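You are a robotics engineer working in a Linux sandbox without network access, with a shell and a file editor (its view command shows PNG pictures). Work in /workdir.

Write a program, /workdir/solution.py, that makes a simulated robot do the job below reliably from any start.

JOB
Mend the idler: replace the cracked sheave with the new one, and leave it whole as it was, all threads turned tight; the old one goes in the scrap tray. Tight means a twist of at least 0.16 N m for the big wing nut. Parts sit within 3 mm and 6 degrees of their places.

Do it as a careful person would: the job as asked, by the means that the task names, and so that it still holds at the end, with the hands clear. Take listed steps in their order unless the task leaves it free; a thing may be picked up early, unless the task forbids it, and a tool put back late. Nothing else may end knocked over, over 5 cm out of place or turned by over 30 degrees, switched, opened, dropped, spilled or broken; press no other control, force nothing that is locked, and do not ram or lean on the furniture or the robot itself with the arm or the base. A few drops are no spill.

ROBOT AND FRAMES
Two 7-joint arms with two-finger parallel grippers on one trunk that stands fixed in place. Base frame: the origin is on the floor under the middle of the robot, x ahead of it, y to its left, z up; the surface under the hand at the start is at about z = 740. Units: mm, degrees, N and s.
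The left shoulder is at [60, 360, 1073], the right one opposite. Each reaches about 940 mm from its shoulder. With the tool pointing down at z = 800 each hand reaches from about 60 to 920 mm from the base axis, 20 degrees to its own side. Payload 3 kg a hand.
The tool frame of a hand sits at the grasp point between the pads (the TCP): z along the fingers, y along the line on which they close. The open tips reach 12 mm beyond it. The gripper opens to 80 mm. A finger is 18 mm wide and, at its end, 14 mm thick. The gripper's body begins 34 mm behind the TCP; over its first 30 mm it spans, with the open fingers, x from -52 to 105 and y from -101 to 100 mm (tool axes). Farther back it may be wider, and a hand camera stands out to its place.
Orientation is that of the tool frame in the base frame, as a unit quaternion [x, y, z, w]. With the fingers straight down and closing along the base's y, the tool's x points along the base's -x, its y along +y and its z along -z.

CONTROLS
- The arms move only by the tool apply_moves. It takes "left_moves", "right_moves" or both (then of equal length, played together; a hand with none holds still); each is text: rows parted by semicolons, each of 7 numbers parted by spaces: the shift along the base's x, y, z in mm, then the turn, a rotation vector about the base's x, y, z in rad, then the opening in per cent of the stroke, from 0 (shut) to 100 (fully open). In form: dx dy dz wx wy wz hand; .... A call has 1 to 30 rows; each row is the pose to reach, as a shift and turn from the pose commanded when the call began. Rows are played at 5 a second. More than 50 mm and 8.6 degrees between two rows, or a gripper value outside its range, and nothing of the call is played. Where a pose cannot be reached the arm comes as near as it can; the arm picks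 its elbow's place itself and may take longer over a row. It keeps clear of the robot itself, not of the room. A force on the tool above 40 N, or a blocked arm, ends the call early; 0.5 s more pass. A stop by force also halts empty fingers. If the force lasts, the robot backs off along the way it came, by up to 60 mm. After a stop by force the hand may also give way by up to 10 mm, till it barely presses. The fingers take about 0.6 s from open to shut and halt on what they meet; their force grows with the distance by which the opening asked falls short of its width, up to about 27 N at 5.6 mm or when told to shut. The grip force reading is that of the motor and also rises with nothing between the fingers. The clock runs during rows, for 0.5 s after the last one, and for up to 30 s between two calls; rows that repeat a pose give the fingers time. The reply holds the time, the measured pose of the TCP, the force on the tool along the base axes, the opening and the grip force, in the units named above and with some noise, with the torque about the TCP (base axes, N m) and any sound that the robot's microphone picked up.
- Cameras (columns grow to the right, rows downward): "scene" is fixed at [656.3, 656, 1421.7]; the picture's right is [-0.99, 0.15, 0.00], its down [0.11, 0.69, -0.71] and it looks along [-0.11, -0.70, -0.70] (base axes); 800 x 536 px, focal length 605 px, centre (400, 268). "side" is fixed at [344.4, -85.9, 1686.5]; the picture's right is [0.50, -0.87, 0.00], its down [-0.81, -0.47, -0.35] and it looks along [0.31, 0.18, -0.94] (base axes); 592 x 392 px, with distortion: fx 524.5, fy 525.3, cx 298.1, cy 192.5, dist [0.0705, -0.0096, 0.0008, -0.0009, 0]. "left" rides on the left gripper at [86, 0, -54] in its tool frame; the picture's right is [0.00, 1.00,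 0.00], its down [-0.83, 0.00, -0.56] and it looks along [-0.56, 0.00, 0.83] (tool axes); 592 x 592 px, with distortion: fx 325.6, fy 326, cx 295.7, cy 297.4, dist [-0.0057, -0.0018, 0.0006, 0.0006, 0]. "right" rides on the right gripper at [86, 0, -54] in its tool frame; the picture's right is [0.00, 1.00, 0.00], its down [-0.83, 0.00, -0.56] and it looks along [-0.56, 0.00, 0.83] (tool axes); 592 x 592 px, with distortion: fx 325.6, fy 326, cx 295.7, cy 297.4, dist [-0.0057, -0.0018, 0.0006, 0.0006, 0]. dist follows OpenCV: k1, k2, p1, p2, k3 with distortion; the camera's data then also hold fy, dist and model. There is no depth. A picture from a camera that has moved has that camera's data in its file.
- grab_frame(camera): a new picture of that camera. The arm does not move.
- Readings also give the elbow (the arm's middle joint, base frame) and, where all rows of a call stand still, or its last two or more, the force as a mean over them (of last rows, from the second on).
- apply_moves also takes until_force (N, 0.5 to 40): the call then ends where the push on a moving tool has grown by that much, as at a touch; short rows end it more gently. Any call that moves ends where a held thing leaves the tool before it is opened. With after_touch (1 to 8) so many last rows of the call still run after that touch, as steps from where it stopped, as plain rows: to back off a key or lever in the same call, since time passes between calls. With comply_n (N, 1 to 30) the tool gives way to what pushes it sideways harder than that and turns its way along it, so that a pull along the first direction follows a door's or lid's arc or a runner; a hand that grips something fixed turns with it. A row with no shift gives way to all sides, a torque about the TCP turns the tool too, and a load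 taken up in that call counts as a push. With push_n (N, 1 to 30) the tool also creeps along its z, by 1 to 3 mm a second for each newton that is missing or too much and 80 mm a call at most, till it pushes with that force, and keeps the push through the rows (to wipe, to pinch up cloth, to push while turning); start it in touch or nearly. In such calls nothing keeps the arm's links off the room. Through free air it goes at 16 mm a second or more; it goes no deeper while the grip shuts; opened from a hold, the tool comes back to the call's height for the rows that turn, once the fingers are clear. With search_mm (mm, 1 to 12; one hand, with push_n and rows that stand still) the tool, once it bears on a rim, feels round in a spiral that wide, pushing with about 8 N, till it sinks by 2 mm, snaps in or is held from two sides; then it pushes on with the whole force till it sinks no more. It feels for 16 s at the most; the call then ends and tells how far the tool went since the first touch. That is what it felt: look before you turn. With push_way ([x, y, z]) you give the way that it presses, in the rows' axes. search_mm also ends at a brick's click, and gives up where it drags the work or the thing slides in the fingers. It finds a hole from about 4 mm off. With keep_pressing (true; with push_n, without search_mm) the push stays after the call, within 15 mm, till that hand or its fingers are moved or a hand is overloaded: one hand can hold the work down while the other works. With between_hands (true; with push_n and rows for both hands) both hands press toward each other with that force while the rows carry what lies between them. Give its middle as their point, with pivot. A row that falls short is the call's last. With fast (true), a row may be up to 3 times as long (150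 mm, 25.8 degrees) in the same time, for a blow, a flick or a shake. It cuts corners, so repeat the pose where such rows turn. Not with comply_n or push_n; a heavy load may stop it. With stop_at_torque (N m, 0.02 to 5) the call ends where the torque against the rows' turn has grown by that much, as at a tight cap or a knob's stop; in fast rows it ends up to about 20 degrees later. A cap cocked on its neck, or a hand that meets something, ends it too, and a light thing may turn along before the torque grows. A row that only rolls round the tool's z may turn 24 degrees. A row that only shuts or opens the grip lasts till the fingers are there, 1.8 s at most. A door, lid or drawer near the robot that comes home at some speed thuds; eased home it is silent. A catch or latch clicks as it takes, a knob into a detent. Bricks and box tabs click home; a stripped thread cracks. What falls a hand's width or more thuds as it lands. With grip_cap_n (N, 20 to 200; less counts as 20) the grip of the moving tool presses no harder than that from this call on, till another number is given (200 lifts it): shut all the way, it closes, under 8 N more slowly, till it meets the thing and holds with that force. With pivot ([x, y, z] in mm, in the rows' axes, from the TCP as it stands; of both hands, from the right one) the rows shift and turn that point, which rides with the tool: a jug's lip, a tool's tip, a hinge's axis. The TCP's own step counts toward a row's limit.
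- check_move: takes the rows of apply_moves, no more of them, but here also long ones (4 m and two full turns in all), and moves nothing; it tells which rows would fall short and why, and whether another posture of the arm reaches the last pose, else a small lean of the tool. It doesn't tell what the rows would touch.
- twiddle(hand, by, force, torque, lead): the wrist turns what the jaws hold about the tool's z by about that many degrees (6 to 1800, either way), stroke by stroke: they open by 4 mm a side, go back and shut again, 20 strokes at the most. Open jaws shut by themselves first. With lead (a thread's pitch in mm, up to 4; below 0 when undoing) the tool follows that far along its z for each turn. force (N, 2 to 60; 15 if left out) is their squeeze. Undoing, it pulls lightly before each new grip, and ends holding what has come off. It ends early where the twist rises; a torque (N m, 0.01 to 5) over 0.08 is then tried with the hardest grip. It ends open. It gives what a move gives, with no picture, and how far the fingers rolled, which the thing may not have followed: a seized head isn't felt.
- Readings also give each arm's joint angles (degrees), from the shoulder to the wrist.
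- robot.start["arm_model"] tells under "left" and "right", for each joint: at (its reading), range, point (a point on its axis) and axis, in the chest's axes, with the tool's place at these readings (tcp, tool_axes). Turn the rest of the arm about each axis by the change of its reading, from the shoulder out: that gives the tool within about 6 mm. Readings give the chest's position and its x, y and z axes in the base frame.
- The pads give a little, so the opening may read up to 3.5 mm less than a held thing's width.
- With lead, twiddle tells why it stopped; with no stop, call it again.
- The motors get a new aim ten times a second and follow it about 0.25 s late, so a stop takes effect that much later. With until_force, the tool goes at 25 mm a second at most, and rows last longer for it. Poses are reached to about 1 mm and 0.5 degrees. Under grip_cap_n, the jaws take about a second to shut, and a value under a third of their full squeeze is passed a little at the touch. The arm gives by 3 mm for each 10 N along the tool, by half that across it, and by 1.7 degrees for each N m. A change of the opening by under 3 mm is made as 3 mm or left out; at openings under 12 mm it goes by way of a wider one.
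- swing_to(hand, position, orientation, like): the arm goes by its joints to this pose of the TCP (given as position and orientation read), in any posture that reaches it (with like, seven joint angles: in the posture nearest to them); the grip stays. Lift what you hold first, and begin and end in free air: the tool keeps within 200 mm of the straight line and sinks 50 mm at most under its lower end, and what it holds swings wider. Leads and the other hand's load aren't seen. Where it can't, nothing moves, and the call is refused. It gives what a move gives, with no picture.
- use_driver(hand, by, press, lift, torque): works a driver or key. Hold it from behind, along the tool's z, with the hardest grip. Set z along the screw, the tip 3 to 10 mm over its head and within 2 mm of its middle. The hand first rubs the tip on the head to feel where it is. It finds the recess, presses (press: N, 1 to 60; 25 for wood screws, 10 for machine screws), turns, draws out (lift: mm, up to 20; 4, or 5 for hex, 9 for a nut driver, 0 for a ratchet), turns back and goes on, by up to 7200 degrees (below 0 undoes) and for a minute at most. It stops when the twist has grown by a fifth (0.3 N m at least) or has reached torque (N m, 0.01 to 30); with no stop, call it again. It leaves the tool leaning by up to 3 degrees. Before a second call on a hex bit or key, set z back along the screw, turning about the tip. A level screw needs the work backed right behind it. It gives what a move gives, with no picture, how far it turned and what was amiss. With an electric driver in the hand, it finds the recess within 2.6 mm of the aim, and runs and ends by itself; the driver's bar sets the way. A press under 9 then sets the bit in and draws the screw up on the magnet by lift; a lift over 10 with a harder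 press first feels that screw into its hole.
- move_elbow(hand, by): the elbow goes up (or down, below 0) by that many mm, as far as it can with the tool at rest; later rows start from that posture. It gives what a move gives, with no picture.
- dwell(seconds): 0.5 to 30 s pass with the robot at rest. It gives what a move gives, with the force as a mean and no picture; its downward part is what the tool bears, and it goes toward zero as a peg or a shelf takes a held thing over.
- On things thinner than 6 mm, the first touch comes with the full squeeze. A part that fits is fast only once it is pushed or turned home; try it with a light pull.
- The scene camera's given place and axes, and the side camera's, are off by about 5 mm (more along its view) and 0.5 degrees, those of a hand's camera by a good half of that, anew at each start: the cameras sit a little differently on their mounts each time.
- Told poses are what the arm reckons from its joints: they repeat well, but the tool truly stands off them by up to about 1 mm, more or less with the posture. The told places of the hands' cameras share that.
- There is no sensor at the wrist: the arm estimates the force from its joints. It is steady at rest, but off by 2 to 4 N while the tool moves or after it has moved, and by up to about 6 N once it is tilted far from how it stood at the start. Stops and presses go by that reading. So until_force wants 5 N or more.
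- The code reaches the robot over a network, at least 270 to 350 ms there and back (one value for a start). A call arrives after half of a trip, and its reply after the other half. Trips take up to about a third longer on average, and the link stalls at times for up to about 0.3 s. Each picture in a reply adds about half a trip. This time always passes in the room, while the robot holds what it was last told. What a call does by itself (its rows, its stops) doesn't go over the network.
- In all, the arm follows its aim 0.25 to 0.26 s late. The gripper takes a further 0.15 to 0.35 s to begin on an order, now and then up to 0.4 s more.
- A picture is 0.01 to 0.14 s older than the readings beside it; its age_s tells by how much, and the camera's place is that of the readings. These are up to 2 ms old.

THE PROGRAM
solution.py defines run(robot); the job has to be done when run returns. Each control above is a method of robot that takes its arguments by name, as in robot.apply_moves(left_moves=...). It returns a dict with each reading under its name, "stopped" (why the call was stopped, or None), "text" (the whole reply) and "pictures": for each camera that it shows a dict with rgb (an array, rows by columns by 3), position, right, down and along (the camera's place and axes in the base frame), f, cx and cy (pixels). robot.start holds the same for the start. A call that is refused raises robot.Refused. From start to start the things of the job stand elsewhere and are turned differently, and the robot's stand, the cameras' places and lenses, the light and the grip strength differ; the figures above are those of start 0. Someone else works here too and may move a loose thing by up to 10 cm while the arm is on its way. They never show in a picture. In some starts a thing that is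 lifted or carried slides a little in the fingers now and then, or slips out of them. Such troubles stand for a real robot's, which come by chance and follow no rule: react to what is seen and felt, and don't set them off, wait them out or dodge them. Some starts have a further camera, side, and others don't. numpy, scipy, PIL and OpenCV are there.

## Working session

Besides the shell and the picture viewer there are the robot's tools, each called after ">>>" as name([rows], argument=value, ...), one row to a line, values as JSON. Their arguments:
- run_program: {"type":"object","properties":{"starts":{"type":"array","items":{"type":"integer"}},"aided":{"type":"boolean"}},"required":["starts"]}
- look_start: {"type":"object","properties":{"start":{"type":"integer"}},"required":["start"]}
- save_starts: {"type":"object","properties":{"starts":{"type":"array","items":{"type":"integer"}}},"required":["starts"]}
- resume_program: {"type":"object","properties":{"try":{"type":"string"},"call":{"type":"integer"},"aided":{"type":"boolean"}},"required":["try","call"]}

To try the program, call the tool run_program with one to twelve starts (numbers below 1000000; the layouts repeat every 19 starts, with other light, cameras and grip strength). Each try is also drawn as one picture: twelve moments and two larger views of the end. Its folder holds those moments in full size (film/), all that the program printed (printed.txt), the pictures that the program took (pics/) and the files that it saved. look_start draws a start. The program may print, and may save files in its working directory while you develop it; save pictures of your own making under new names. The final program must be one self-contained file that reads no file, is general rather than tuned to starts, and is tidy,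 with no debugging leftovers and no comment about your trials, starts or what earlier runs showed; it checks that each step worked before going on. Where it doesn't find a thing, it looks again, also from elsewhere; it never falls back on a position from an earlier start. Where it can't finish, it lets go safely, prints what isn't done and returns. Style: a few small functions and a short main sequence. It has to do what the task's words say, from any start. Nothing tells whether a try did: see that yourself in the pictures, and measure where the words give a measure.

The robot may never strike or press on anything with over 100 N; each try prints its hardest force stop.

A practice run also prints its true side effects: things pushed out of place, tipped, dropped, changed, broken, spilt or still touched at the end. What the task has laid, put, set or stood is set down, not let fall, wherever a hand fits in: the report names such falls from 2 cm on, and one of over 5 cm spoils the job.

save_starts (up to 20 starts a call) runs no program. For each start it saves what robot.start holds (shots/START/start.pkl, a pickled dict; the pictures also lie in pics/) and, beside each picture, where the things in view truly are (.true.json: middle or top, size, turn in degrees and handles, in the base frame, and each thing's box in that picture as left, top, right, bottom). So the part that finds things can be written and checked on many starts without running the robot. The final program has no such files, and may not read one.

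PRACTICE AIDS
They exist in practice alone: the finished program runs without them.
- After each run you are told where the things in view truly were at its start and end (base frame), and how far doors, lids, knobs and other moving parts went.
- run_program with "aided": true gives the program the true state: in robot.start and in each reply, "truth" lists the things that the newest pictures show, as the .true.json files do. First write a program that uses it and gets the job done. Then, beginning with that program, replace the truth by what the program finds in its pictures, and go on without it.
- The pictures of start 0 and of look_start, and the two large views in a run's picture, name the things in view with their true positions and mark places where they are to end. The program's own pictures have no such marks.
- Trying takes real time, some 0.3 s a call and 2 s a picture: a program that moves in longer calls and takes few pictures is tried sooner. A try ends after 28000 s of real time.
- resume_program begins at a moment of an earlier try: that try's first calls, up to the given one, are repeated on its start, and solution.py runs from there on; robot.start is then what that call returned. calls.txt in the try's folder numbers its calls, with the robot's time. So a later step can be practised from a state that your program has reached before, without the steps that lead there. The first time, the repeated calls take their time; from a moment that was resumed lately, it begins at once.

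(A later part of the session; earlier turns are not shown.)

```bash
cd /workdir; cat dev/p1_vision.py; cat dev/dbg.py; cat dev/build.py; cat dev/x5.py; cat dev/x2.py
```

```text
"""Mend the idler: strip the stud, scrap the cracked sheave, rebuild it with the new one.

Lengths are in mm and angles in degrees. A pose is a 4 x 4 matrix. A hand's pose has its origin at
the TCP, z up the fingers, y along their closing line and x away from the camera.
"""
from contextlib import suppress
from dataclasses import dataclass

import cv2
import numpy as np
from numpy.linalg import inv, norm
from scipy.spatial.transform import Rotation

TABLE = 740.0
CELL = 2.0
GRID = np.stack(np.meshgrid(np.arange(360, 1060, CELL), np.arange(-600, 640, CELL), indexing='ij'), -1)


class Setback(Exception):
    """A step went wrong in a way that another attempt can mend."""


class Stuck(Exception):
    """The job cannot go on."""


# ---------------------------------------------------------------- geometry

def frame(place=(0, 0, 0), yaw=0.0, pitch=0.0, roll=0.0):
    pose = np.eye(4)
    pose[:3, :3] = Rotation.from_euler('ZYX', [yaw, pitch, roll], degrees=True).as_matrix()
    pose[:3, 3] = place
    return pose


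def nudge(change):
    """The pose of a shift followed by a rotation vector."""
    pose = frame(change[:3])
    pose[:3, :3] = Rotation.from_rotvec(change[3:], degrees=True).as_matrix()
    return pose


def up(height):
    return frame((0, 0, height))


def apply(pose, points):
    return np.asarray(points) @ pose[:3, :3].T + pose[:3, 3]


def yaw_of(pose):
    return np.degrees(np.arctan2(-pose[0, 1], pose[1, 1]))


def tilt_of(pose):
    return np.degrees(np.arccos(np.clip(pose[2, 2], -1, 1)))


def upright(pose):
    return tilt_of(pose) < 45


def heading(vector):
    return np.degrees(np.arctan2(vector[1], vector[0]))


def wrap(angle, period=360):
    return (angle + period / 2) % period - period / 2


# ---------------------------------------------------------------- the parts and their edges

def circle(radius, x=0.0):
    angle = np.linspace(0, 2 * np.pi, int(16 + 3 * radius), endpoint=False)
    return np.c_[x + radius * np.cos(angle), radius * np.sin(angle)]


def polygon(corners, step):
    corners = np.array(corners, float)
    return np.vstack([np.linspace(a, b, int(norm(b - a) / step) + 1, endpoint=False)
                      for a, b in zip(corners, np.roll(corners, -1, 0))])


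def oblong(back, front, half, step):
    return polygon([(back, -half), (front, -half), (front, half), (back, half)], step)


def rim(outline, height, sense=1, wall=True):
    """Edge elements round a level face: each a point, its tangent and its two faces' normals."""
    after = np.roll(outline, -1, 0)
    along = (after - outline) / norm(after - outline, axis=1)[:, None]
    zero = np.zeros(len(outline))
    face = np.c_[zero, zero, zero + sense]
    side = np.c_[along[:, 1], -along[:, 0], zero] * wall
    return np.stack([np.c_[(outline + after) / 2, zero + height], np.c_[along, zero], face, side], 1)


def prism(outline, height, bevel=0.0, holes=()):
    """The rims of an upright body and of its holes, and the lines that run up its wall."""
    edges = [rim(outline, height - bevel), rim(outline, bevel, -1)]
    for hole in holes:
        edges += [rim(hole, height - 0.3, 1, False), rim(hole, 0.3, -1, False)]
    side, upward = edges[0][:, 3], edges[0][:, 2]
    for z in np.linspace(0, height, int(height / 2.5) + 3)[1:-1]:
        edges.append(np.stack([np.c_[outline, np.full(len(side), z)], upward, side, np.roll(side, 1, 0)], 1))
    return np.vstack(edges)


def moved(edges, pose):
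    result = edges @ pose[:3, :3].T
    result[:, 0] += pose[:3, 3]
    return result


def facing(edges):
    """Which edges show from the origin: sharp ones with a face toward it, smooth ones on the skyline."""
    away = (edges[:, 2:] * edges[:, :1]).sum(2)
    smooth = (edges[:, 2] * edges[:, 3]).sum(1) > 0.9
    return (away.min(1) < 0) & ~(smooth & (away.max(1) < 0))


@dataclass(eq=False)
class Part:
    """A part's own frame stands on its underside, with z along the bore that takes the stud."""
    name: str
    edges: np.ndarray
    middle: tuple        # the middle of its body
    size: float          # about how wide it looks
    colour: tuple        # log red and log blue against the table's green, and the spread of each
    period: int          # the turn after which it looks the same; 0 if it is round
    rests: tuple = ()    # the pitches and rolls, other than upright, at which it can lie on a level top
    seat: float = 0.0    # the height of its underside above the table when it is fitted
    grip: float = 0.0    # the TCP's height above its underside when it is held
    width: float = 0.0   # across the jaws

    def points(self, pose):
        return apply(pose, self.edges[:, 0])

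    def lying(self, place, attitude):
        """Its pose in an attitude, resting on a level top with its middle over a place."""
        turned = attitude @ frame(np.negative(self.middle))
        return frame(place) @ up(-min(self.points(turned)[:, 2].min(), turned[2, 3])) @ turned

    def settled(self, pose):
        """A measured pose, put flat or at rest on the table if it is within the error of that."""
        if self in (FOOT, TRAY) or upright(pose) and apply(pose, self.middle)[2] < TABLE + self.middle[2] + 3:
            return frame((*pose[:2, 3], TABLE), yaw_of(pose))
        gap = self.points(pose)[:, 2].min() - TABLE
        return up(-gap) @ pose if gap < 3.2 else pose

    def attitudes(self, leaning=False):
        """Enough ways of lying, or of leaning on something, to try when looking for it."""
        for pitch, roll in ((0, 0), *(LEANS if leaning else self.rests)):
            period = self.period if pitch == roll == 0 else 360 if self.period else 180
            for yaw in np.arange(0, period or 1, 5 if self.size > 30 and not leaning else 12):
                yield frame(yaw=yaw, pitch=pitch, roll=roll)


LEANS = (0, 30), (0, -30), (0, 60), (0, -60), (25, 0), (-25, 0)
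ON_EDGE = (0, 90),
GREY = (0.12, 0.15, 0.06, 0.07)
WING = moved(prism(polygon([(9.5, 3.2), (16.3, 5.6), (22.7, 14.9), (19.3, 22.3), (11, 19.7), (7.7, 11)], 2), 3.7),
             frame((0, 1.85, 0), roll=90))
WINGS = np.vstack([WING, moved(WING, frame(yaw=180))])
WHEEL = prism(circle(27), 17.6, 0.65, [circle(6.2)])

FOOT = Part('idler', np.vstack([rim(oblong(-52.6, 96.5, 39.7, 3), 17.6), rim(circle(3.1), 76.2, 1, False),
                                rim(circle(2.6, 50), 66.2, 1, False)]), (22, 0, 18), 100, GREY, 360)
TRAY = Part('scrap tray', rim(oblong(-65, 65, 55, 4), 30), (0, 0, 20), 110, (0.72, 0.05, 0.2, 0.1), 180)
OLD = Part('cracked sheave', WHEEL, (0, 0, 9), 54, (0.31, -0.31, 0.08, 0.07), 0, ON_EDGE, 24, 21, 53)
NEW = Part('new sheave', WHEEL, (0, 0, 9), 54, GREY, 0, ON_EDGE, 24, 21, 53)
SPACER = Part('spacer', prism(circle(11), 9.6, 0.3, [circle(6.3)]), (0, 0, 5), 22, GREY, 0, ON_EDGE, 42, 14, 21.5)
GUARD = Part('cable guard', prism(oblong(-16, 66, 15, 2), 8, 0.35, [circle(6.5), circle(4.6, 50)]),
             (25, 0, 4), 40, (0.28, -0.8, 0.13, 0.2), 360, ON_EDGE, 52, 13, 29.5)
NUT = Part('wing nut', np.vstack([prism(circle(9), 11.1, 0.7, [circle(4.6)]), WINGS]),
           (0, 0, 11), 24, GREY, 180, ((0, 90), (16, 90), (-16, 90), (0, 122)), 60, 14.5, 17.5)


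def assembly(parts):
    """The edges of the foot with these parts fitted."""
    return np.vstack([FOOT.edges] + [moved(part.edges, up(part.seat)) for part in parts])


# ---------------------------------------------------------------- pictures

def sample(image, uv):
    return cv2.remap(image, uv.astype(np.float32), None, cv2.INTER_CUBIC, borderMode=cv2.BORDER_REPLICATE)


def blur(image, sigma):
    return cv2.GaussianBlur(image.astype(np.float32), (0, 0), sigma)


class View:
    """A hand camera's picture, with the camera's corrected pose."""

    def __init__(self, picture, correction, opening):
        self.told = np.eye(4)
        self.told[:3] = np.array([picture[key] for key in ('right', 'down', 'along', 'position')]).T
        self.pose = self.told @ correction
        self.opening = opening
        self.focal, self.centre = np.array([[picture['f'], picture['fy']], [picture['cx'], picture['cy']]])
        self.distortion = picture['dist'][:4]
        self.rgb = picture['rgb']  #DBG
        smooth = blur(picture['rgb'], 0.7) + 6
        self.light = np.log(smooth[..., 1])
        tint = blur(np.log(smooth[..., ::2]) - self.light[..., None], 1.0)
        table = (tint.sum(2) < -0.17) & (tint[..., 0] < 0.05) & (tint[..., 1] > -0.4)
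        self.tint = tint - np.median(tint[table] if table.any() else tint.reshape(-1, 2), axis=0)
        root = np.sqrt(smooth)
        self.tone = root / 2 - 0.3 * root.mean(2, keepdims=True)
        down, right = np.gradient(self.tone, axis=(0, 1))
        grain = ((right + 1j * down) ** 2).sum(2)
        grain /= abs(grain) + 0.08 ** 2
        self.grain, self.coarse = (blur(grain.real, sigma) + 1j * blur(grain.imag, sigma) for sigma in (0.6, 1.5))

    def pixels(self, points):
        """Where points in the camera's frame lie in the picture."""
        xy = points[..., :2] / np.maximum(points[..., 2:], 1)
        r2 = np.minimum((xy ** 2).sum(-1, keepdims=True), 4)
        k1, k2, p1, p2 = self.distortion
        bent = xy * (1 + k1 * r2 + k2 * r2 ** 2 + 2 * (xy @ [[p2], [p1]])) + r2 * np.array([p2, p1])
        return bent * self.focal + self.centre

    def unhidden(self, uv):
        """Which pixels lie in the picture and clear of the hand's own fingers."""
        u, v = uv[..., 0], uv[..., 1]
        between = abs(u - self.centre[0]) < 1.6 * self.opening + 14
        return (abs(uv - self.centre).max(-1) < 290) & ((v < 385) | between & (v < 545))

    def plan(self, image, height):
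        """An image laid out on GRID at a height above the table, and which cells the picture shows."""
        uv = self.pixels(apply(inv(self.pose), np.dstack([GRID, np.full(GRID.shape[:2], TABLE + height)])))
        return sample(image.astype(np.float32), uv), self.unhidden(uv) & (uv[..., 1] < 385)

    def outline(self, edges):
        """Of edges in the camera's frame: which are seen, their pixels and their normals there."""
        uv = self.pixels(edges[:, 0])
        along = self.pixels(edges[:, 0] + 0.1 * edges[:, 1]) - uv
        normal = along[:, ::-1] * [1, -1] / (norm(along, axis=1)[:, None] + 1e-9)
        seen = facing(edges) & self.unhidden(uv)
        return seen, uv[seen], normal[seen]

    def score(self, edges, pose):
        """How much of a model's outline the picture bears out, from 0 to 1."""
        local = moved(edges, inv(self.pose) @ pose)
        _, uv, normal = self.outline(local)
        u, v = np.rint(uv).astype(int).T
        return ((normal @ [1, -1j]) ** 2 @ self.grain[v, u]).real / max(len(uv), 0.8 * facing(local).sum(), 1)

    def slide(self, edges, pose, reach):
        """Slide a model up to `reach` mm in its level: its best rough score, and its pose there."""
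        local = moved(edges, inv(self.pose) @ pose)
        local = local[facing(local)]
        local = local[::1 + len(local) // 140]
        seen, uv, normal = self.outline(local)
        if seen.sum() < 10:
            return 0.0, pose
        middle = local[seen, 0].mean(0)
        per_mm = self.pixels(middle + inv(self.pose)[:3, :2].T) - self.pixels(middle)
        steps = np.linspace(-reach, reach, 2 * int(reach * norm(per_mm[0]) / 2.5 + 1) + 1)
        shifts = np.stack(np.meshgrid(steps, steps), -1).reshape(-1, 2)
        at = np.clip(np.rint(uv[:, None] + shifts @ per_mm).astype(int), 0, len(self.grain) - 1)
        scores = ((normal @ [1, -1j]) ** 2 @ self.coarse[at[..., 1], at[..., 0]]).real
        return scores.max() / max(len(uv), 0.8 * len(local)), frame((*shifts[scores.argmax()], 0)) @ pose

    def trace(self, edges, reach):
        """The picture's edges within `reach` pixels of a model's: which are seen, pixels, normals, weights."""
        seen, uv, normal = self.outline(edges)
        if not seen.any():
            return seen, uv, normal, np.zeros(0)
        steps = np.arange(-reach - 1, reach + 1.01, 0.5)
        ahead, behind = (sample(self.tone, uv[:, None] + (steps + side)[:, None] * normal[:, None])
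                         for side in (0.75, -0.75))
        contrast = cv2.blur(norm(ahead - behind, axis=2), (1, 3))
        left, mid, right = contrast[:, :-2], contrast[:, 1:-1], contrast[:, 2:]
        peaks = np.where((mid >= left) & (mid > right), mid, 0)
        best = np.arange(len(uv)), np.argmax(np.sqrt(peaks) * np.exp(-0.5 * (steps[1:-1] / reach) ** 2), 1)
        fine = (right - left)[best] / np.maximum((2 * mid - left - right)[best], 1e-6) / 4
        offset = steps[1:-1][best[1]] + np.clip(fine, -0.25, 0.25)
        return seen, uv + offset[:, None] * normal, normal, peaks[best] ** 2 / (peaks[best] ** 2 + 0.15 ** 2)

    def sightings(self, part, area):
        """Middles of the patches in an area of GRID that have a part's colour and size, the clearest first."""
        colours = [thing.colour for thing in ((FOOT, OLD, GUARD) if part is FOOT else (part,))]
        like = sum(np.exp(-0.5 * (((self.tint - colour[:2]) / colour[2:]) ** 2).sum(2)) for colour in colours)
        if part is NEW:
            like *= np.clip((self.light - blur(self.light, 30)) / 0.4, 0, 1)
        if part in (NUT, SPACER):
            like = (0.3 + like) * abs(self.grain)
        height = part.middle[2]
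        like, shown = self.plan(like, height)
        like, scale = like * (shown & area), part.size / CELL / 3
        response = blur(like, scale) - blur(like, 2.5 * scale)
        peaks = (response == cv2.dilate(response, np.ones((9, 9)))) & (response > 0.03)
        return [np.r_[place, TABLE + height] for place in GRID[peaks][np.argsort(-response[peaks])]]

    def level_with(self, point, z):
        """The point at height z that lies on the same line of sight."""
        eye = self.pose[:3, 3]
        return eye + (point - eye) * (z - eye[2]) / (point[2] - eye[2])


def fit(views, edges, pose, play, camera_play=(0,) * 6, reaches=(6, 4, 2.5, 1.5, 1.5)):
    """Fit a model to the views' edges, given how far its pose and the camera's may be off in each freedom.

    Returns how well it matches and the pose; the views take the camera's correction.
    """
    play = np.r_[play, camera_play]
    free, x = np.flatnonzero(play), np.zeros(12)

    def placed(x):
        return [moved(edges, inv(view.pose @ nudge(x[6:])) @ pose @ nudge(x[:6])) for view in views]

    def misfit(x):
        return np.concatenate([((view.pixels(local[seen, 0]) - uv) * normal).sum(1)
                               for view, local, (seen, uv, normal, _) in zip(views, placed(x), traces)])

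    for reach in reaches:
        traces = [view.trace(local, reach) for view, local in zip(views, placed(x))]
        strength, error = np.concatenate([trace[3] for trace in traces]), misfit(x)
        slope = np.array([misfit(x + 0.01 * np.eye(12)[k]) - error for k in free]).T / 0.01
        step, prior = np.zeros(len(free)), play[free] ** -2.0
        for _ in range(6):
            weighted = slope.T * strength / (reach ** 2 + 9 * (error + slope @ step) ** 2)
            step = -np.linalg.solve(weighted @ slope + np.diag(prior), weighted @ error + prior * x[free])
        x[free] += step
    fit.last = dict(placed=list(zip(views, placed(x))), found=traces)  #DBG
    for view in views:
        view.pose = view.pose @ nudge(x[6:])
    pose = pose @ nudge(x[:6])
    return np.mean([view.score(edges, pose) for view in views]), pose


def ranked(results):
    return sorted(results, key=lambda result: -result[0]) or [(0.0, None)]


def guesses(view, part, edges, point, levels, leaning=False):
    """The ways a part may lie where a patch of its colour was seen, the likeliest first."""
    places = [(*view.level_with(point, point[2] + level)[:2], TABLE + level) for level in levels]
    return ranked(view.slide(edges, part.lying(place, attitude), 8 + part.size / 7)
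                  for attitude in part.attitudes(leaning) for place in places)


def told_apart(views, part, pose):
    """Whether the views show what sets a part off from things like it: the nut's wings, a sheave's colour."""
    if part is NUT:
        return np.mean([view.score(WINGS, pose) for view in views]) > 0.18
    face = apply(inv(views[0].pose) @ pose, rim(circle(17), 9)[:, 0])
    blue = np.median(sample(views[0].tint, views[0].pixels(face)[None])[..., 1])
    return part not in (OLD, NEW) or (blue < (OLD.colour[1] + NEW.colour[1]) / 2) == (part is OLD)


def recognise(views, part, edges, points, levels, leaning):
    """Scores and poses for a part that two views may show near one of the points, the best first."""
    first, second = views
    lean = 0 if part in (FOOT, TRAY) else 8
    play = (5, 5, 5, lean, lean, 8 if part.period else 0)
    tries = [pose for point in points for _, pose in guesses(first, part, edges, point, levels, leaning)[:4]]
    results = []
    for pose in tries:
        _, pose = fit([first], edges, pose, play, reaches=(10, 6, 4, 2))
        middle = apply(pose, part.middle)
        shifts = [first.level_with(middle, middle[2] + rise) - middle for rise in range(-12, 13, 2)]
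        _, pose = ranked(second.slide(edges, frame(shift) @ pose, 1) for shift in shifts)[0]
        results.append(fit(views, edges, pose, play))
        if part is NUT:  # its barrel fits at any spin and either way up
            spun = [results[-1][1] @ frame((0, 0, z), spin, roll=roll)
                    for z, roll in ((0, 0), (11.1, 180)) for spin in range(0, 180, 3)]
            pose = max(spun, key=lambda pose: sum(view.score(edges, pose) for view in views))
            results.append(fit(views, edges, pose, play, reaches=(2.5, 1.5, 1.5)))
    return ranked(result for result in results if told_apart(views, part, result[1]))


import builtins, pickle, time, traceback  #DBG
np.set_printoptions(precision=2, suppress=True, linewidth=250)
_log = open('log.txt', 'w'); _truth = {}; _shots = []
def log(*a): builtins.print(*a, file=_log, flush=True)
def show(p):
    if p is None: return 'None'
    return '[%.1f %.1f %.1f y%.1f t%.1f,%.1f]' % (*p[:3, 3], yaw_of(p), *np.degrees(np.arcsin(np.clip(p[:2, 2], -1, 1)))) + ('DOWN' if p[2, 2] < 0 else '')
def extras(reply): return [l for l in reply['text'].split('\n') if not l.startswith(('left', 'right', 'chest', 'time_s', 'stopped')) and l.strip()]
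_names = {'idler': 'idler foot', 'new sheave': 'sheave', 'spacer': 'idler spacer', 'cable guard': 'yellow cable guard', 'wing nut': 'big wing nut'}
def note_picture(arm, reply, view):
    _truth.update({t['name']: t for t in reply.get('truth', []) or [] if 'centre' in t})
    _shots.append(dict(side=arm.side, told=view.told, correction=arm.correction, width=arm.width, truth=dict(_truth)))
    log('  pic', len(_shots) - 1, arm.side[0], show(arm.pose))
    pickle.dump(_shots, open('shots.pkl', 'wb'))
def truth_of(part, pose):
    t = _truth.get(_names.get(part.name, part.name))
    if t is None or pose is None: return ''
    return 'err %s tyaw %s ttilt %s' % (apply(pose, {'idler': (22, 0, 38), 'scrap tray': (0, 0, 15)}.get(part.name, part.middle)) - t['centre'], t['yaw'], t['tilt'])
import sys
final='final' in sys.argv
src=[open(f'/workdir/dev/{n}.py').read() for n in ('p1_vision','p2_motion','p3_bench','p4_task')]
if final: text=''.join(l for l in ''.join(src).splitlines(True) if '#DBG' not in l)
else: text=src[0]+open('/workdir/dev/dbg.py').read()+''.join(src[1:])
extra=[a for a in sys.argv[1:] if a.endswith('.py')]
for e in extra: text+=open(e).read()
open('/workdir/solution.py','w').write(text); compile(text,'solution.py','exec'); print(len(text.splitlines()),'lines')

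# practice only: tumble a part again and again, and stand it up
def tumble(bench, arm):
    part = arm.load; spot = bench.free_spot(part, [arm], 115, (640, 120 * arm.sign))
    for _ in range(30):
        yaw = arm.sign * _rng.uniform(-100, 75)
        if part is NUT: hand = frame(spot + [0, 0, 75], yaw, _rng.uniform(0, 30), _rng.choice([-1, 1]) * _rng.uniform(30, 38))
        elif part is GUARD: hand = frame(spot + [0, 0, 72], yaw, 0, _rng.choice([-1, 1]) * 42)
        else: hand = frame(spot + [0, 0, 58], arm.sign * _rng.uniform(40, 80), _rng.uniform(58, 68))
        if arm.reaches(hand) and abs(apply(hand, (0, 0, 300))[1]) < 400: break
    arm.travel(at_height(hand, 870)); arm.go(hand); arm.load = None
    log('TUMBLE', part.name, show(hand), show(arm.measured))
    arm.go(70, hand, at_height(hand, 880)); bench.poses[part] = part.lying(spot, frame())
    arm.travel(frame((*spot[:2], 900)))
def cycle(bench, part):
    locate(bench, part, *([bench.stud] if part in bench.stack else [])); arm = bench.busy
    ok = upright(bench.poses[part]); log('STATE', part.name, 'tilt %.0f' % tilt_of(bench.poses[part]), truth_of(part, bench.poses[part]))
    pick(bench, arm, part)
    if ok: tumble(bench, arm); return True
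    park(bench, arm); return False
def run(robot):
    global _rng
    _rng = np.random.default_rng(int(robot.start['pictures']['left']['rgb'].sum()))
    bench = Bench(robot); achieve(bench, 'bearings', get_bearings)
    for arm in bench.arms: achieve(bench, 'cal', calibrate, arm)
    achieve(bench, 'unscrew', unscrew)
    for part, n in PLAN:
        for other in (GUARD, SPACER):
            if part is other: achieve(bench, 'off', take_off, other)
        for k in range(n): achieve(bench, 'cycle', cycle, part)
        def stand(bench):
            locate(bench, part); log('STATE', part.name, 'tilt %.0f' % tilt_of(bench.poses[part]), truth_of(part, bench.poses[part]))
            if upright(bench.poses[part]): return True
            pick(bench, bench.busy, part); park(bench, bench.busy)
        achieve(bench, 'stand', stand)
PLAN = [(NUT, 5), (GUARD, 3), (SPACER, 3), (NEW, 3)]

# practice only: let carried parts fall at random moments
_rng = None; _fuse = [None]; _drops = [0]
_lift0, _run0 = lift, run
P_DROP, MAX_DROPS = 0.55, 5
def lift(bench, arm, part, held):
    _fuse[0] = int(_rng.integers(4, 18)) if _drops[0] < MAX_DROPS and _rng.random() < P_DROP else None
    _lift0(bench, arm, part, held)
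class _Robot:
    def __init__(self, robot): self.r = robot; self.start = robot.start; self.Refused = robot.Refused
    def grab_frame(self, **k): return self.r.grab_frame(**k)
    def apply_moves(self, **k):
        key = [n for n in k if n.endswith('_moves')][0]; rows = k[key].split(';')
        if len(k) > 1 or float(rows[0].split()[-1]) > 0: _fuse[0] = None
        if _fuse[0] is not None:
            if _fuse[0] < len(rows):
                n = _fuse[0]; _fuse[0] = None; _drops[0] += 1
                rows = rows[:n + 3]; last = rows[-1]
                rows = rows[:n] + [' '.join(r.split()[:6] + ['100']) for r in rows[n:] + [last] * 3] + [last] * 6
                log('DROP at row', n)
                reply = dict(self.r.apply_moves(**{key: ';'.join(rows[:30])})); reply['stopped'] = 'left the tool'
                return reply
            _fuse[0] -= len(rows) + 2; _fuse[0] = max(_fuse[0], 0)
        return self.r.apply_moves(**k)
def run(robot):
    global _rng
    _rng = np.random.default_rng(int(robot.start['pictures']['left']['rgb'].sum()))
    _run0(_Robot(robot))
```

```bash
cd /workdir; cat dev/ed.py dev/rv.py; cat dev/x9.py; ls runs | tail -30; cat runs/031_start50/printed.txt | head -20
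```

```text
def sub(p,*pairs):
    p='/workdir/dev/'+p; s=open(p).read()
    for a,b in pairs:
        if isinstance(a,tuple): i=s.index(a[0]); a=s[i:s.index(a[1],i)]
        assert s.count(a)==1,(p,a,s.count(a))
        s=s.replace(a,b)
    open(p,'w').write(s)
import sys,glob,pickle,json,cv2,numpy as np
sys.path.insert(0,'/workdir/dev')
from load import pic
from draw import draw
exec(open('/workdir/dev/p1_vision.py').read()+open('/workdir/dev/p2_motion.py').read())
np.set_printoptions(precision=2, suppress=True, linewidth=250)
def show(p):
    if p is None: return 'None'
    return '[%.2f %.2f %.2f y%.1f t%.1f,%.1f]' % (*p[:3, 3], yaw_of(p), *np.degrees(np.arcsin(np.clip(p[:2, 2], -1, 1)))) + ('DOWN' if p[2, 2] < 0 else '')
_c={}
def run(name):
    if name not in _c:
        d='/workdir/runs/'+name
        files=sorted((f for f in glob.glob(d+'/pics/*.png') if not f.split('/')[-1].startswith('000')),key=lambda f:int(f.split('/')[-1].split('_')[0]))
        shots=pickle.load(open(d+'/shots.pkl','rb'))
        if len(files)!=len(shots):
            it=iter(files); files=[]
            for s in shots:
                for f in it:
                    if abs(np.array(pic(f,False)['position'])-s['told'][:3,3]).max()<0.051: files.append(f); break
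        _c[name]=files,shots
    return _c[name]
def rv(name,k):
    files,shots=run(name); s=shots[k]; p=pic(files[k])
    for i,key in enumerate(('right','down','along','position')): p[key]=s['told'][:3,i]
    v=View(p,s['correction'],s['width']); v.truth=s['truth']; v.hand=v.told@inv(CAMERA_IN_HAND); v.file=files[k]
    return v
def tile(ims,cols,name='/workdir/v/a.png'):
    H=max(i.shape[0] for i in ims);W=max(i.shape[1] for i in ims)
    ims=[np.pad(i,((0,H-i.shape[0]),(0,W-i.shape[1]),(0,0))) for i in ims]
    while len(ims)%cols: ims.append(np.zeros_like(ims[0]))
    cv2.imwrite(name,np.vstack([np.hstack(ims[i:i+cols]) for i in range(0,len(ims),cols)]))
def crop(v,point,half=50,sc=4,edges=None,pose=None):
    u=v.pixels(apply(inv(v.pose),point)); x0,y0=np.clip(np.int32(u)-half,0,592-2*half)
    im=cv2.resize(v.rgb[y0:y0+2*half,x0:x0+2*half,::-1],None,fx=sc,fy=sc,interpolation=cv2.INTER_CUBIC)
    if edges is not None:
        _,uv,_=v.outline(moved(edges,inv(v.pose)@pose))
        for p in uv: cv2.circle(im,tuple((((p-[x0,y0]+.5)*sc-.5)*16).astype(int)),14,(0,0,255),-1,cv2.LINE_AA,4)
    return im

# practice only: tumble a part again and again, and stand it up
def tumble(bench, arm):
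    part = arm.load; spot = bench.free_spot(part, [arm], 115, (640, 120 * arm.sign))
    for _ in range(30):
        yaw = arm.sign * _rng.uniform(-100, 75)
        if part is NUT: hand = frame(spot + [0, 0, 75], yaw, _rng.uniform(0, 30), _rng.choice([-1, 1]) * _rng.uniform(30, 38))
        elif part is GUARD: hand = frame(spot + [0, 0, 72], yaw, 0, _rng.choice([-1, 1]) * 42)
        else: hand = frame(spot + [0, 0, 58], arm.sign * _rng.uniform(40, 80), _rng.uniform(58, 68))
        if arm.reaches(hand) and abs(apply(hand, (0, 0, 300))[1]) < 400: break
    arm.travel(at_height(hand, 870)); arm.go(hand); arm.load = None
    log('TUMBLE', part.name, show(hand), show(arm.measured))
    arm.go(70, hand, at_height(hand, 880)); bench.poses[part] = part.lying(spot, frame())
    arm.travel(frame((*spot[:2], 900)))
def cycle(bench, part):
    locate(bench, part, *([bench.stud] if part in bench.stack else [])); arm = bench.busy
    ok = upright(bench.poses[part]); log('STATE', part.name, 'tilt %.0f' % tilt_of(bench.poses[part]), truth_of(part, bench.poses[part]))
    pick(bench, arm, part)
    if ok: tumble(bench, arm); return True
    park(bench, arm); return False
def run(robot):
    global _rng
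    _rng = np.random.default_rng(int(robot.start['pictures']['left']['rgb'].sum()))
    bench = Bench(robot); achieve(bench, 'bearings', get_bearings)
    for arm in bench.arms: achieve(bench, 'cal', calibrate, arm)
    achieve(bench, 'unscrew', unscrew)
    for part, n in PLAN:
        for other in (GUARD, SPACER):
            if part is other: achieve(bench, 'off', take_off, other)
        for k in range(n): achieve(bench, 'cycle', cycle, part)
        def stand(bench):
            locate(bench, part); log('STATE', part.name, 'tilt %.0f' % tilt_of(bench.poses[part]), truth_of(part, bench.poses[part]))
            if upright(bench.poses[part]): return True
            pick(bench, bench.busy, part); park(bench, bench.busy)
        achieve(bench, 'stand', stand)
PLAN = [(NUT, 9)]
028_start28
028_start9
029_start11
029_start14
029_start20
029_start3
030_start38
030_start39
030_start40
030_start41
030_start42
030_start43
030_start44
030_start45
030_start46
030_start47
030_start48
030_start49
031_start314159
031_start424242
031_start50
031_start51
031_start52
031_start53
031_start54
031_start55
031_start56
031_start654321
031_start90001
031_start999983
scrap the cracked sheave: the cracked sheave slipped; trying again
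fit the new sheave: the new sheave slipped; trying again
fit the new sheave: the right hand fell short; trying again
fit the new sheave: the right hand fell short; trying again
fit the new sheave: the right hand fell short; trying again
fit the new sheave: the right hand fell short; trying again
fit the new sheave: the right hand fell short; trying again
fit the new sheave: the right hand fell short; trying again
fit the new sheave: the right hand fell short; trying again
fit the new sheave: the right hand fell short; trying again
fit the new sheave: the right hand fell short; trying again
fit the new sheave: the new sheave is not where it was; trying again
fit the new sheave: the new sheave is not where it was; trying again
fit the new sheave: the right hand fell short; trying again
fit the new sheave: the right hand fell short; trying again
fit the new sheave: the right hand fell short; trying again
fit the new sheave: the new sheave is not where it was; trying again
fit the new sheave: the right hand fell short; trying again
fit the new sheave: the new sheave is not where it was; trying again
fit the new sheave: the new sheave is not where it was; trying again
```

```bash
cd /workdir; ls runs/031_start50 runs/031_start50/film | head -40; sed -n 1,400p runs/031_start50/calls.txt | cut -c1-150 | sed -n '150,200p'; wc -l runs/031_start50/calls.txt
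```

```text
runs/031_start50:
calls.txt
film
film.png
pics
printed.txt
solution.py

runs/031_start50/film:
00_0s.png
01_38s.png
02_69s.png
03_109s.png
04_137s.png
05_197s.png
06_246s.png
07_345s.png
08_428s.png
09_590s.png
10_690s.png
11_777s.png
150 311.4 s apply_moves
151 311.7 s grab_frame
152 313.4 s apply_moves
153 313.7 s grab_frame
154 316.2 s apply_moves
155 316.5 s grab_frame
156 319.0 s apply_moves
157 319.3 s grab_frame
158 323.7 s apply_moves
159 324.0 s grab_frame
160 326.5 s apply_moves
161 328.7 s apply_moves
162 329.0 s grab_frame
163 332.6 s apply_moves
164 333.0 s grab_frame
165 335.4 s apply_moves
166 335.8 s grab_frame
167 336.9 s check_move
168 339.3 s apply_moves
169 339.6 s grab_frame
170 340.9 s apply_moves
171 343.3 s apply_moves
172 345.2 s apply_moves
173 347.1 s apply_moves
174 348.4 s apply_moves
175 350.2 s apply_moves
176 352.1 s apply_moves
177 352.4 s grab_frame
178 353.9 s apply_moves
179 354.2 s grab_frame
180 355.4 s check_move
181 355.7 s check_move
182 356.0 s check_move
183 356.3 s check_move
184 356.6 s check_move
185 357.0 s check_move
186 357.3 s check_move
187 357.6 s check_move
188 359.7 s apply_moves
189 361.5 s apply_moves
190 363.1 s apply_moves
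191 363.4 s grab_frame
192 365.2 s apply_moves
193 365.5 s grab_frame
194 366.8 s check_move
195 367.1 s check_move
196 367.4 s check_move
197 367.7 s check_move
198 368.1 s check_move
199 368.4 s check_move
200 368.6 s check_move
631 runs/031_start50/calls.txt
```

```bash
cd /workdir; grep -h '^find \(new\|cracked\) sheave' runs/02[5-9]_*/log.txt runs/030_*/log.txt | awk '{print $2, $4}' | sort -k2,2n | awk '{printf "%s:%s ", substr($1,1,1), $2} END {print ""}' | fold -w 200; echo; grep  '^find \(new\|cracked\) sheave 0.[5-7]' runs/02[5-9]_*/log.txt runs/030_*/log.txt | cut -c1-200
```

```text
c:0.84 c:0.84 c:0.85 c:0.85 c:0.85 c:0.85 c:0.86 c:0.86 c:0.86 c:0.86 c:0.86 c:0.86 c:0.86 c:0.86 c:0.86 c:0.86 c:0.86 c:0.87 c:0.87 c:0.87 c:0.87 c:0.87 c:0.87 c:0.87 c:0.87 c:0.87 c:0.87 c:0.87 c:0.
87 c:0.87 c:0.87 c:0.87 c:0.87 c:0.87 n:0.87 c:0.88 c:0.88 c:0.88 c:0.88 c:0.88 c:0.88 c:0.88 c:0.88 c:0.88 c:0.88 c:0.88 c:0.88 c:0.89 c:0.89 n:0.89 n:0.89 n:0.90 n:0.90 n:0.90 n:0.90 n:0.90 c:0.91 n
:0.91 n:0.91 n:0.91 n:0.91 n:0.91 n:0.91 n:0.91 n:0.91 n:0.91 n:0.91 n:0.91 n:0.91 n:0.91 n:0.92 n:0.92 n:0.92 n:0.92 n:0.92 n:0.92 n:0.92 n:0.92 n:0.92 n:0.92 n:0.92 n:0.92 n:0.92 c:0.93 n:0.93 n:0.9
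3 n:0.93 n:0.93 n:0.93 n:0.93 n:0.93 n:0.93 n:0.93 n:0.93 n:0.93 n:0.93 n:0.93 n:0.93 n:0.93 n:0.93 n:0.94 n:0.94 n:0.94 n:0.95 n:0.95 n:0.95 n:0.95 n:0.95 n:0.95 n:0.95 n:0.95 
```

```bash
cd /workdir; grep  '^find \(new\|cracked\) sheave' runs/0[12]*_*/log.txt | awk '$4<0.84' | cut -c1-190 | tail -40; echo; grep -h 'STATE new' runs/*/log.txt | cut -c1-100 | sort | uniq | awk '$5>30' | head; grep -c . /dev/null; grep '^drag' runs/02[4-9]*/log.txt runs/030*/log.txt | cut -c1-170 | tail -30
```

```text
runs/012_start1/log.txt:find cracked sheave 0.83 [699.0 304.3 743.8 y-0.0 t0.3,0.3] err [ 0.07 -0.64 -0.22] tyaw -26.0 ttilt 0
runs/012_start2/log.txt:find new sheave 0.78 [722.2 -20.8 749.1 y-2.7 t-6.1,14.6] err [ 0.2  -0.53  0.73] tyaw 124.0 ttilt 18
runs/023_start21/log.txt:find new sheave 0.34 [736.7 -10.0 775.3 y-179.7 t0.5,-85.6]DOWN  
runs/023_start21/log.txt:find new sheave 0.24 [602.0 -74.0 739.7 y0.0 t0.2,1.9]  leaning

0
runs/026_start12/log.txt:drag cable guard [627.0 196.3 782.4 y3.1 t0.0,0.0] intrusion -34.4 shift [51.96 30.    0.  ]
runs/026_start15/log.txt:drag cable guard [523.8 -12.5 782.2 y-0.4 t0.0,-0.0] intrusion -34.2 shift [-10.42  59.09   0.  ]
runs/026_start15/log.txt:drag cable guard [518.7 15.9 782.3 y1.9 t-0.0,0.0] intrusion -34.3 shift [ -0. -60.   0.]
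runs/026_start15/log.txt:drag cable guard [546.5 -227.9 783.6 y-3.7 t0.0,-0.0] intrusion -35.6 shift [-20.52  56.38   0.  ]
runs/026_start4/log.txt:drag wing nut [616.7 181.0 772.4 y45.6 t-0.0,0.0] intrusion -7.9 shift [-38.57  45.96   0.  ]
runs/026_start4/log.txt:drag wing nut [621.7 181.8 770.6 y-2.1 t0.0,0.0] intrusion -10.0 shift [-38.57  45.96   0.  ]
runs/026_start4/log.txt:drag wing nut [636.1 -69.5 773.7 y4.2 t-0.0,0.0] intrusion 3.3 shift [-60.   0.   0.]
runs/026_start4/log.txt:drag wing nut [596.2 180.4 770.2 y2.5 t-0.0,0.0] intrusion -22.2 shift [-30.    51.96   0.  ]
runs/026_start9/log.txt:drag cable guard [754.2 212.2 782.6 y-0.2 t0.0,-0.0] intrusion -34.6 shift [-60.   0.   0.]
runs/026_start9/log.txt:drag cable guard [694.4 211.2 783.1 y4.6 t-0.0,0.0] intrusion -31.4 shift [-59.09  10.42   0.  ]
runs/026_start9/log.txt:drag cable guard [636.4 222.0 782.7 y1.3 t-0.0,0.0] intrusion -13.8 shift [-56.38  20.52   0.  ]
runs/026_start9/log.txt:drag cable guard [580.6 241.4 782.1 y-4.4 t0.0,0.0] intrusion -29.8 shift [-10.42  59.09   0.  ]
runs/026_start9/log.txt:drag cable guard [571.1 300.0 782.1 y-0.3 t0.0,0.0] intrusion -32.2 shift [-10.42  59.09   0.  ]
runs/026_start9/log.txt:drag cable guard [561.8 357.8 783.6 y3.6 t-0.0,0.0] intrusion -30.5 shift [ 0. 60.  0.]
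runs/026_start9/log.txt:drag cable guard [562.0 416.2 782.5 y-2.6 t0.0,0.0] intrusion -34.5 shift [30.   51.96  0.  ]
runs/027_start36/log.txt:drag wing nut [590.5 -147.9 770.7 y6.4 t-0.0,0.0] intrusion -5.4 shift [-10.42 -59.09   0.  ]
runs/028_start20/log.txt:drag wing nut [609.4 -50.2 771.3 y-48.9 t0.0,0.0] intrusion -23.3 shift [-10.42 -59.09   0.  ]
runs/029_start11/log.txt:drag wing nut [516.6 -224.8 770.5 y-8.8 t0.0,-0.0] intrusion -22.4 shift [ 38.57 -45.96   0.  ]
runs/030_start42/log.txt:drag cable guard [566.6 -239.6 759.7 y0.7 t0.0,0.0] intrusion -11.7 shift [-10.42 -59.09   0.  ]
```

```bash
cd /workdir; grep  '^find \(new\|cracked\) sheave' runs/*/log.txt | grep -v 'ttilt [0-9]$\|ttilt 1[0-9]$\|ttilt [0-9] \|ttilt 1[0-9] ' | grep 'ttilt\|t-\?[3-9][0-9]\.\|,-\?[3-9][0-9]\.' | cut -c1-190 | tail; echo; grep -h '^find cable guard' runs/02[4-9]*/log.txt runs/030*/log.txt | awk '{print $4}' | sort -n | head -12 | tr '\n' ' '; echo; grep -h '^find spacer' runs/02[4-9]*/log.txt runs/030*/log.txt | awk '{print $3}' | sort -n | head -22 | tr '\n' ' '
```

```text
runs/013_start3/log.txt:find new sheave 0.94 [662.6 -173.8 748.9 y-1.6 t-9.4,17.0] err [-0.87  0.83  0.37] tyaw 131.0 ttilt 20
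runs/013_start4/log.txt:find new sheave 0.90 [734.3 -332.7 749.2 y0.7 t5.7,-18.2] err [ 1.18  1.46 -0.26] tyaw 137.0 ttilt 20
runs/016_start9/log.txt:find new sheave 0.96 [716.7 -99.4 748.8 y-0.5 t-18.6,-0.3] err [0.8  1.56 0.38] tyaw 64.0 ttilt 20 
runs/017_start16/log.txt:find new sheave 0.94 [723.4 13.0 740.3 y-0.0 t-0.9,0.7] err [ 0.21 -0.92  0.34] tyaw 159.0 ttilt 180 
runs/023_start21/log.txt:find new sheave 0.34 [736.7 -10.0 775.3 y-179.7 t0.5,-85.6]DOWN  
runs/026_start4/log.txt:find new sheave 0.91 [734.3 -332.7 749.6 y-1.0 t6.3,-18.2] err [1.25 1.48 0.1 ] tyaw 137.0 ttilt 20 
runs/026_start9/log.txt:find new sheave 0.95 [716.6 -100.1 748.5 y-0.3 t-19.7,0.6] err [ 0.52  1.01 -0.07] tyaw 64.0 ttilt 20 

0.23 0.52 0.69 0.71 0.72 0.77 0.78 0.78 0.78 0.78 0.79 0.80 
0.56 0.57 0.60 0.60 0.60 0.83 0.84 0.84 0.84 0.84 0.85 0.85 0.85 0.86 0.86 0.86 0.86 0.86 0.86 0.86 0.87 0.87 
```

```bash
cd /workdir; grep  '^find spacer' runs/*/log.txt | awk '$3<0.8' | cut -c1-170 | tail -30; echo;  grep '^find cable guard' runs/02[4-9]*/log.txt runs/030*/log.txt | awk '$4<0.75' | cut -c1-170; grep -c TUMBLE runs/*/log.txt | grep -v ':0'; grep -h 'STATE new\|STATE spacer' runs/*/log.txt | cut -c1-30 | sort | uniq -c
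```

```text
runs/012_start1/log.txt:find spacer 0.26 [710.9 42.3 770.8 y167.0 t8.4,81.4] err [ -2.34 -21.8  -16.07] tyaw -15.0 ttilt 0
runs/012_start1/log.txt:find spacer 0.20 [723.9 -58.5 767.2 y171.9 t3.0,83.0] err [  10.17 -122.54  -19.28] tyaw -15.0 ttilt 0
runs/012_start1/log.txt:find spacer 0.20 [715.2 68.3 771.7 y0.0 t0.9,1.6] err [  1.31  -0.51 -10.34] tyaw -15.0 ttilt 0
runs/012_start1/log.txt:find spacer 0.21 [718.7 69.6 769.8 y-0.0 t-4.8,0.8] err [  4.28   0.67 -12.26] tyaw -15.0 ttilt 0
runs/012_start1/log.txt:find spacer 0.23 [620.8 -23.6 740.1 y13.9 t21.5,-68.3] err [-91.37 -97.21 -46.66] tyaw -15.0 ttilt 0
runs/012_start1/log.txt:find spacer 0.21 [718.6 51.9 769.1 y-166.5 t17.5,-72.5]DOWN err [  6.13 -21.85 -17.98] tyaw -15.0 ttilt 0
runs/012_start1/log.txt:find spacer 0.37 [854.8 290.4 754.2 y94.6 t78.6,2.4] err [145.69 221.58 -31.81] tyaw -15.0 ttilt 0
runs/012_start1/log.txt:find spacer 0.14 [714.0 88.3 777.0 y38.0 t41.1,-48.6] err [ 3.32 15.59 -9.69] tyaw -15.0 ttilt 0
runs/012_start1/log.txt:find spacer 0.31 [657.3 68.7 744.5 y-118.0 t64.4,-25.6]DOWN err [-52.23  -2.47 -42.54] tyaw -15.0 ttilt 0
runs/012_start1/log.txt:find spacer 0.20 [852.8 2.2 772.3 y-13.9 t8.1,81.9]DOWN err [139.54 -61.89 -14.7 ] tyaw -15.0 ttilt 0
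runs/012_start2/log.txt:find spacer 0.21 [726.9 150.4 766.1 y0.0 t3.0,-0.6] err [  8.17   0.32 -15.92] tyaw -46.0 ttilt 0
runs/012_start2/log.txt:find spacer 0.38 [600.8 78.0 738.8 y0.1 t-7.1,0.1] err [-118.82  -72.03  -43.28] tyaw -46.0 ttilt 0
runs/012_start2/log.txt:find spacer 0.29 [848.8 204.6 747.5 y96.8 t78.9,8.1] err [134.75  55.27 -38.84] tyaw -46.0 ttilt 0
runs/012_start2/log.txt:find spacer 0.25 [737.7 139.5 755.0 y-141.0 t39.8,-48.6]DOWN err [ 21.9  -14.26 -32.79] tyaw -46.0 ttilt 0
runs/012_start2/log.txt:find spacer 0.18 [729.5 148.7 767.0 y23.3 t24.4,-65.5] err [ 12.54  -5.84 -19.86] tyaw -46.0 ttilt 0
runs/012_start2/log.txt:find spacer 0.35 [601.5 78.1 735.9 y-0.0 t-8.0,1.0] err [-118.23  -71.83  -46.11] tyaw -46.0 ttilt 0
runs/012_start2/log.txt:find spacer 0.18 [849.0 188.8 755.1 y56.9 t55.7,-34.3] err [134.09  36.   -31.81] tyaw -46.0 ttilt 0
runs/012_start2/log.txt:find spacer 0.23 [791.5 81.4 752.0 y44.9 t37.8,-41.6] err [ 75.53 -71.91 -32.89] tyaw -46.0 ttilt 0
runs/012_start2/log.txt:find spacer 0.38 [662.1 169.1 750.4 y38.6 t43.3,-46.7] err [-53.45  15.49 -36.54] tyaw -46.0 ttilt 0
runs/012_start2/log.txt:find spacer 0.40 [601.0 78.0 738.0 y0.1 t-7.3,-1.1] err [-118.65  -72.14  -44.04] tyaw -46.0 ttilt 0
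runs/017_start13/log.txt:find spacer 0.79 [651.1 -1.1 743.5 y-2.5 t-22.4,8.4] err [-0.75 -0.33 -2.9 ] tyaw -104.0 ttilt 51 
runs/017_start13/log.txt:find spacer 0.42 [653.5 -18.4 747.5 y56.3 t60.7,-26.6] err [101.87  10.37   3.55] tyaw -48.0 ttilt 0 
runs/017_start13/log.txt:find spacer 0.63 [647.4 -208.4 740.4 y48.1 t35.5,-35.0] err [  94.35 -180.3    -1.68] tyaw -48.0 ttilt 0 leaning
runs/017_start13/log.txt:find spacer 0.48 [667.8 -252.3 769.0 y170.3 t37.7,51.8] err [ 114.89 -217.38   24.46] tyaw -48.0 ttilt 0 
runs/017_start13/log.txt:find spacer 0.43 [684.3 -267.0 754.5 y130.2 t34.8,47.4] err [ 131.12 -232.31   11.28] tyaw -48.0 ttilt 0 leaning
runs/026_start15/log.txt:find spacer 0.60 [522.2 0.5 750.3 y131.3 t47.7,42.2] err [ 0.85 -1.14 -0.56] tyaw 130.0 ttilt 90 
runs/026_start15/log.txt:find spacer 0.60 [532.4 -6.8 749.5 y136.5 t44.6,45.2] err [ 0.9  -1.23 -1.18] tyaw 134.0 ttilt 90 
runs/026_start4/log.txt:find spacer 0.60 [574.8 -426.2 749.7 y47.4 t49.6,-40.3] err [ 1.59  0.6  -1.25] tyaw -131.0 ttilt 90 
runs/026_start7/log.txt:find spacer 0.57 [598.5 -336.9 752.7 y-160.2 t15.2,-73.6]DOWN err [  13.79 -328.66  -34.82] tyaw -101.0 ttilt 0 
runs/026_start9/log.txt:find spacer 0.56 [738.1 190.0 751.1 y-30.6 t30.0,60.0]DOWN err [-0.36  0.33  0.05] tyaw -29.0 ttilt 90 

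runs/026_start15/log.txt:find cable guard 0.72 [500.5 -2.7 754.6 y-20.4 t-13.6,-76.4] err [-0.17 -0.47 -0.42] tyaw 167.0 ttilt 90 
runs/026_start15/log.txt:find cable guard 0.52 [506.8 22.0 752.5 y51.8 t-13.2,-76.8] err [12.21 -4.54 -1.94] tyaw 167.0 ttilt 90 
runs/026_start15/log.txt:find cable guard 0.23 [501.6 42.9 747.1 y-13.1 t-1.8,-8.4] err [ 7.84 19.67 -3.97] tyaw 167.0 ttilt 90 leaning
runs/026_start15/log.txt:find cable guard 0.69 [571.8 -227.5 755.4 y-163.7 t-9.9,78.2] err [-1.46  1.08  1.16] tyaw -170.0 ttilt 90 
runs/026_start9/log.txt:find cable guard 0.71 [739.2 232.5 755.8 y-30.2 t-44.5,-45.5] err [-0.77  0.17  1.05] tyaw -44.0 ttilt 90 
runs/018_start0/log.txt:4
runs/018_start1/log.txt:3
runs/018_start17/log.txt:2
runs/021_start1/log.txt:8
runs/021_start2/log.txt:8
runs/021_start3/log.txt:8
runs/021_start4/log.txt:8
runs/026_start12/log.txt:14
runs/026_start15/log.txt:14
runs/026_start2/log.txt:14
runs/026_start4/log.txt:14
runs/026_start7/log.txt:14
runs/026_start9/log.txt:14
runs/028_start12/log.txt:1
runs/028_start20/log.txt:1
runs/028_start28/log.txt:1
runs/028_start9/log.txt:1
runs/029_start11/log.txt:9
runs/029_start14/log.txt:3
runs/029_start20/log.txt:9
runs/029_start3/log.txt:9
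      1 STATE new sheave tilt 0 err [ 
     10 STATE new sheave tilt 0 err [-
     10 STATE new sheave tilt 0 err [0
      1 STATE new sheave tilt 1 err [-
      1 STATE new sheave tilt 1 err [0
      1 STATE new sheave tilt 18 err [
      1 STATE new sheave tilt 19 err [
      1 STATE new sheave tilt 20 err [
      1 STATE new sheave tilt 8 err [ 
      1 STATE spacer tilt 0 err [  15.
      1 STATE spacer tilt 0 err [ -90.
      1 STATE spacer tilt 0 err [ -92.
      1 STATE spacer tilt 0 err [ 0.35
      1 STATE spacer tilt 0 err [ 0.46
      1 STATE spacer tilt 0 err [ 0.83
      1 STATE spacer tilt 0 err [ 1.14
      1 STATE spacer tilt 0 err [ 1.7 
      1 STATE spacer tilt 0 err [ 107.
      1 STATE spacer tilt 0 err [ 114.
      1 STATE spacer tilt 0 err [ 2.23
      1 STATE spacer tilt 0 err [ 2.24
      1 STATE spacer tilt 0 err [-0.35
      1 STATE spacer tilt 0 err [0.11 
      1 STATE spacer tilt 0 err [0.27 
      1 STATE spacer tilt 0 err [0.35 
      1 STATE spacer tilt 0 err [0.64 
      1 STATE spacer tilt 0 err [0.69 
      1 STATE spacer tilt 0 err [0.87 
      1 STATE spacer tilt 0 err [1.03 
      1 STATE spacer tilt 0 err [1.4  
      1 STATE spacer tilt 0 err [1.45 
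      1 STATE spacer tilt 0 err [1.49 
      1 STATE spacer tilt 0 err [1.96 
      1 STATE spacer tilt 0 err [2.41 
      1 STATE spacer tilt 0 err [2.5  
      1 STATE spacer tilt 86 err [ 0.9
      1 STATE spacer tilt 88 err [ 0.8
      1 STATE spacer tilt 89 err [1.59
      1 STATE spacer tilt 91 err [-0.3
      1 STATE spacer tilt 96 err [  13
```

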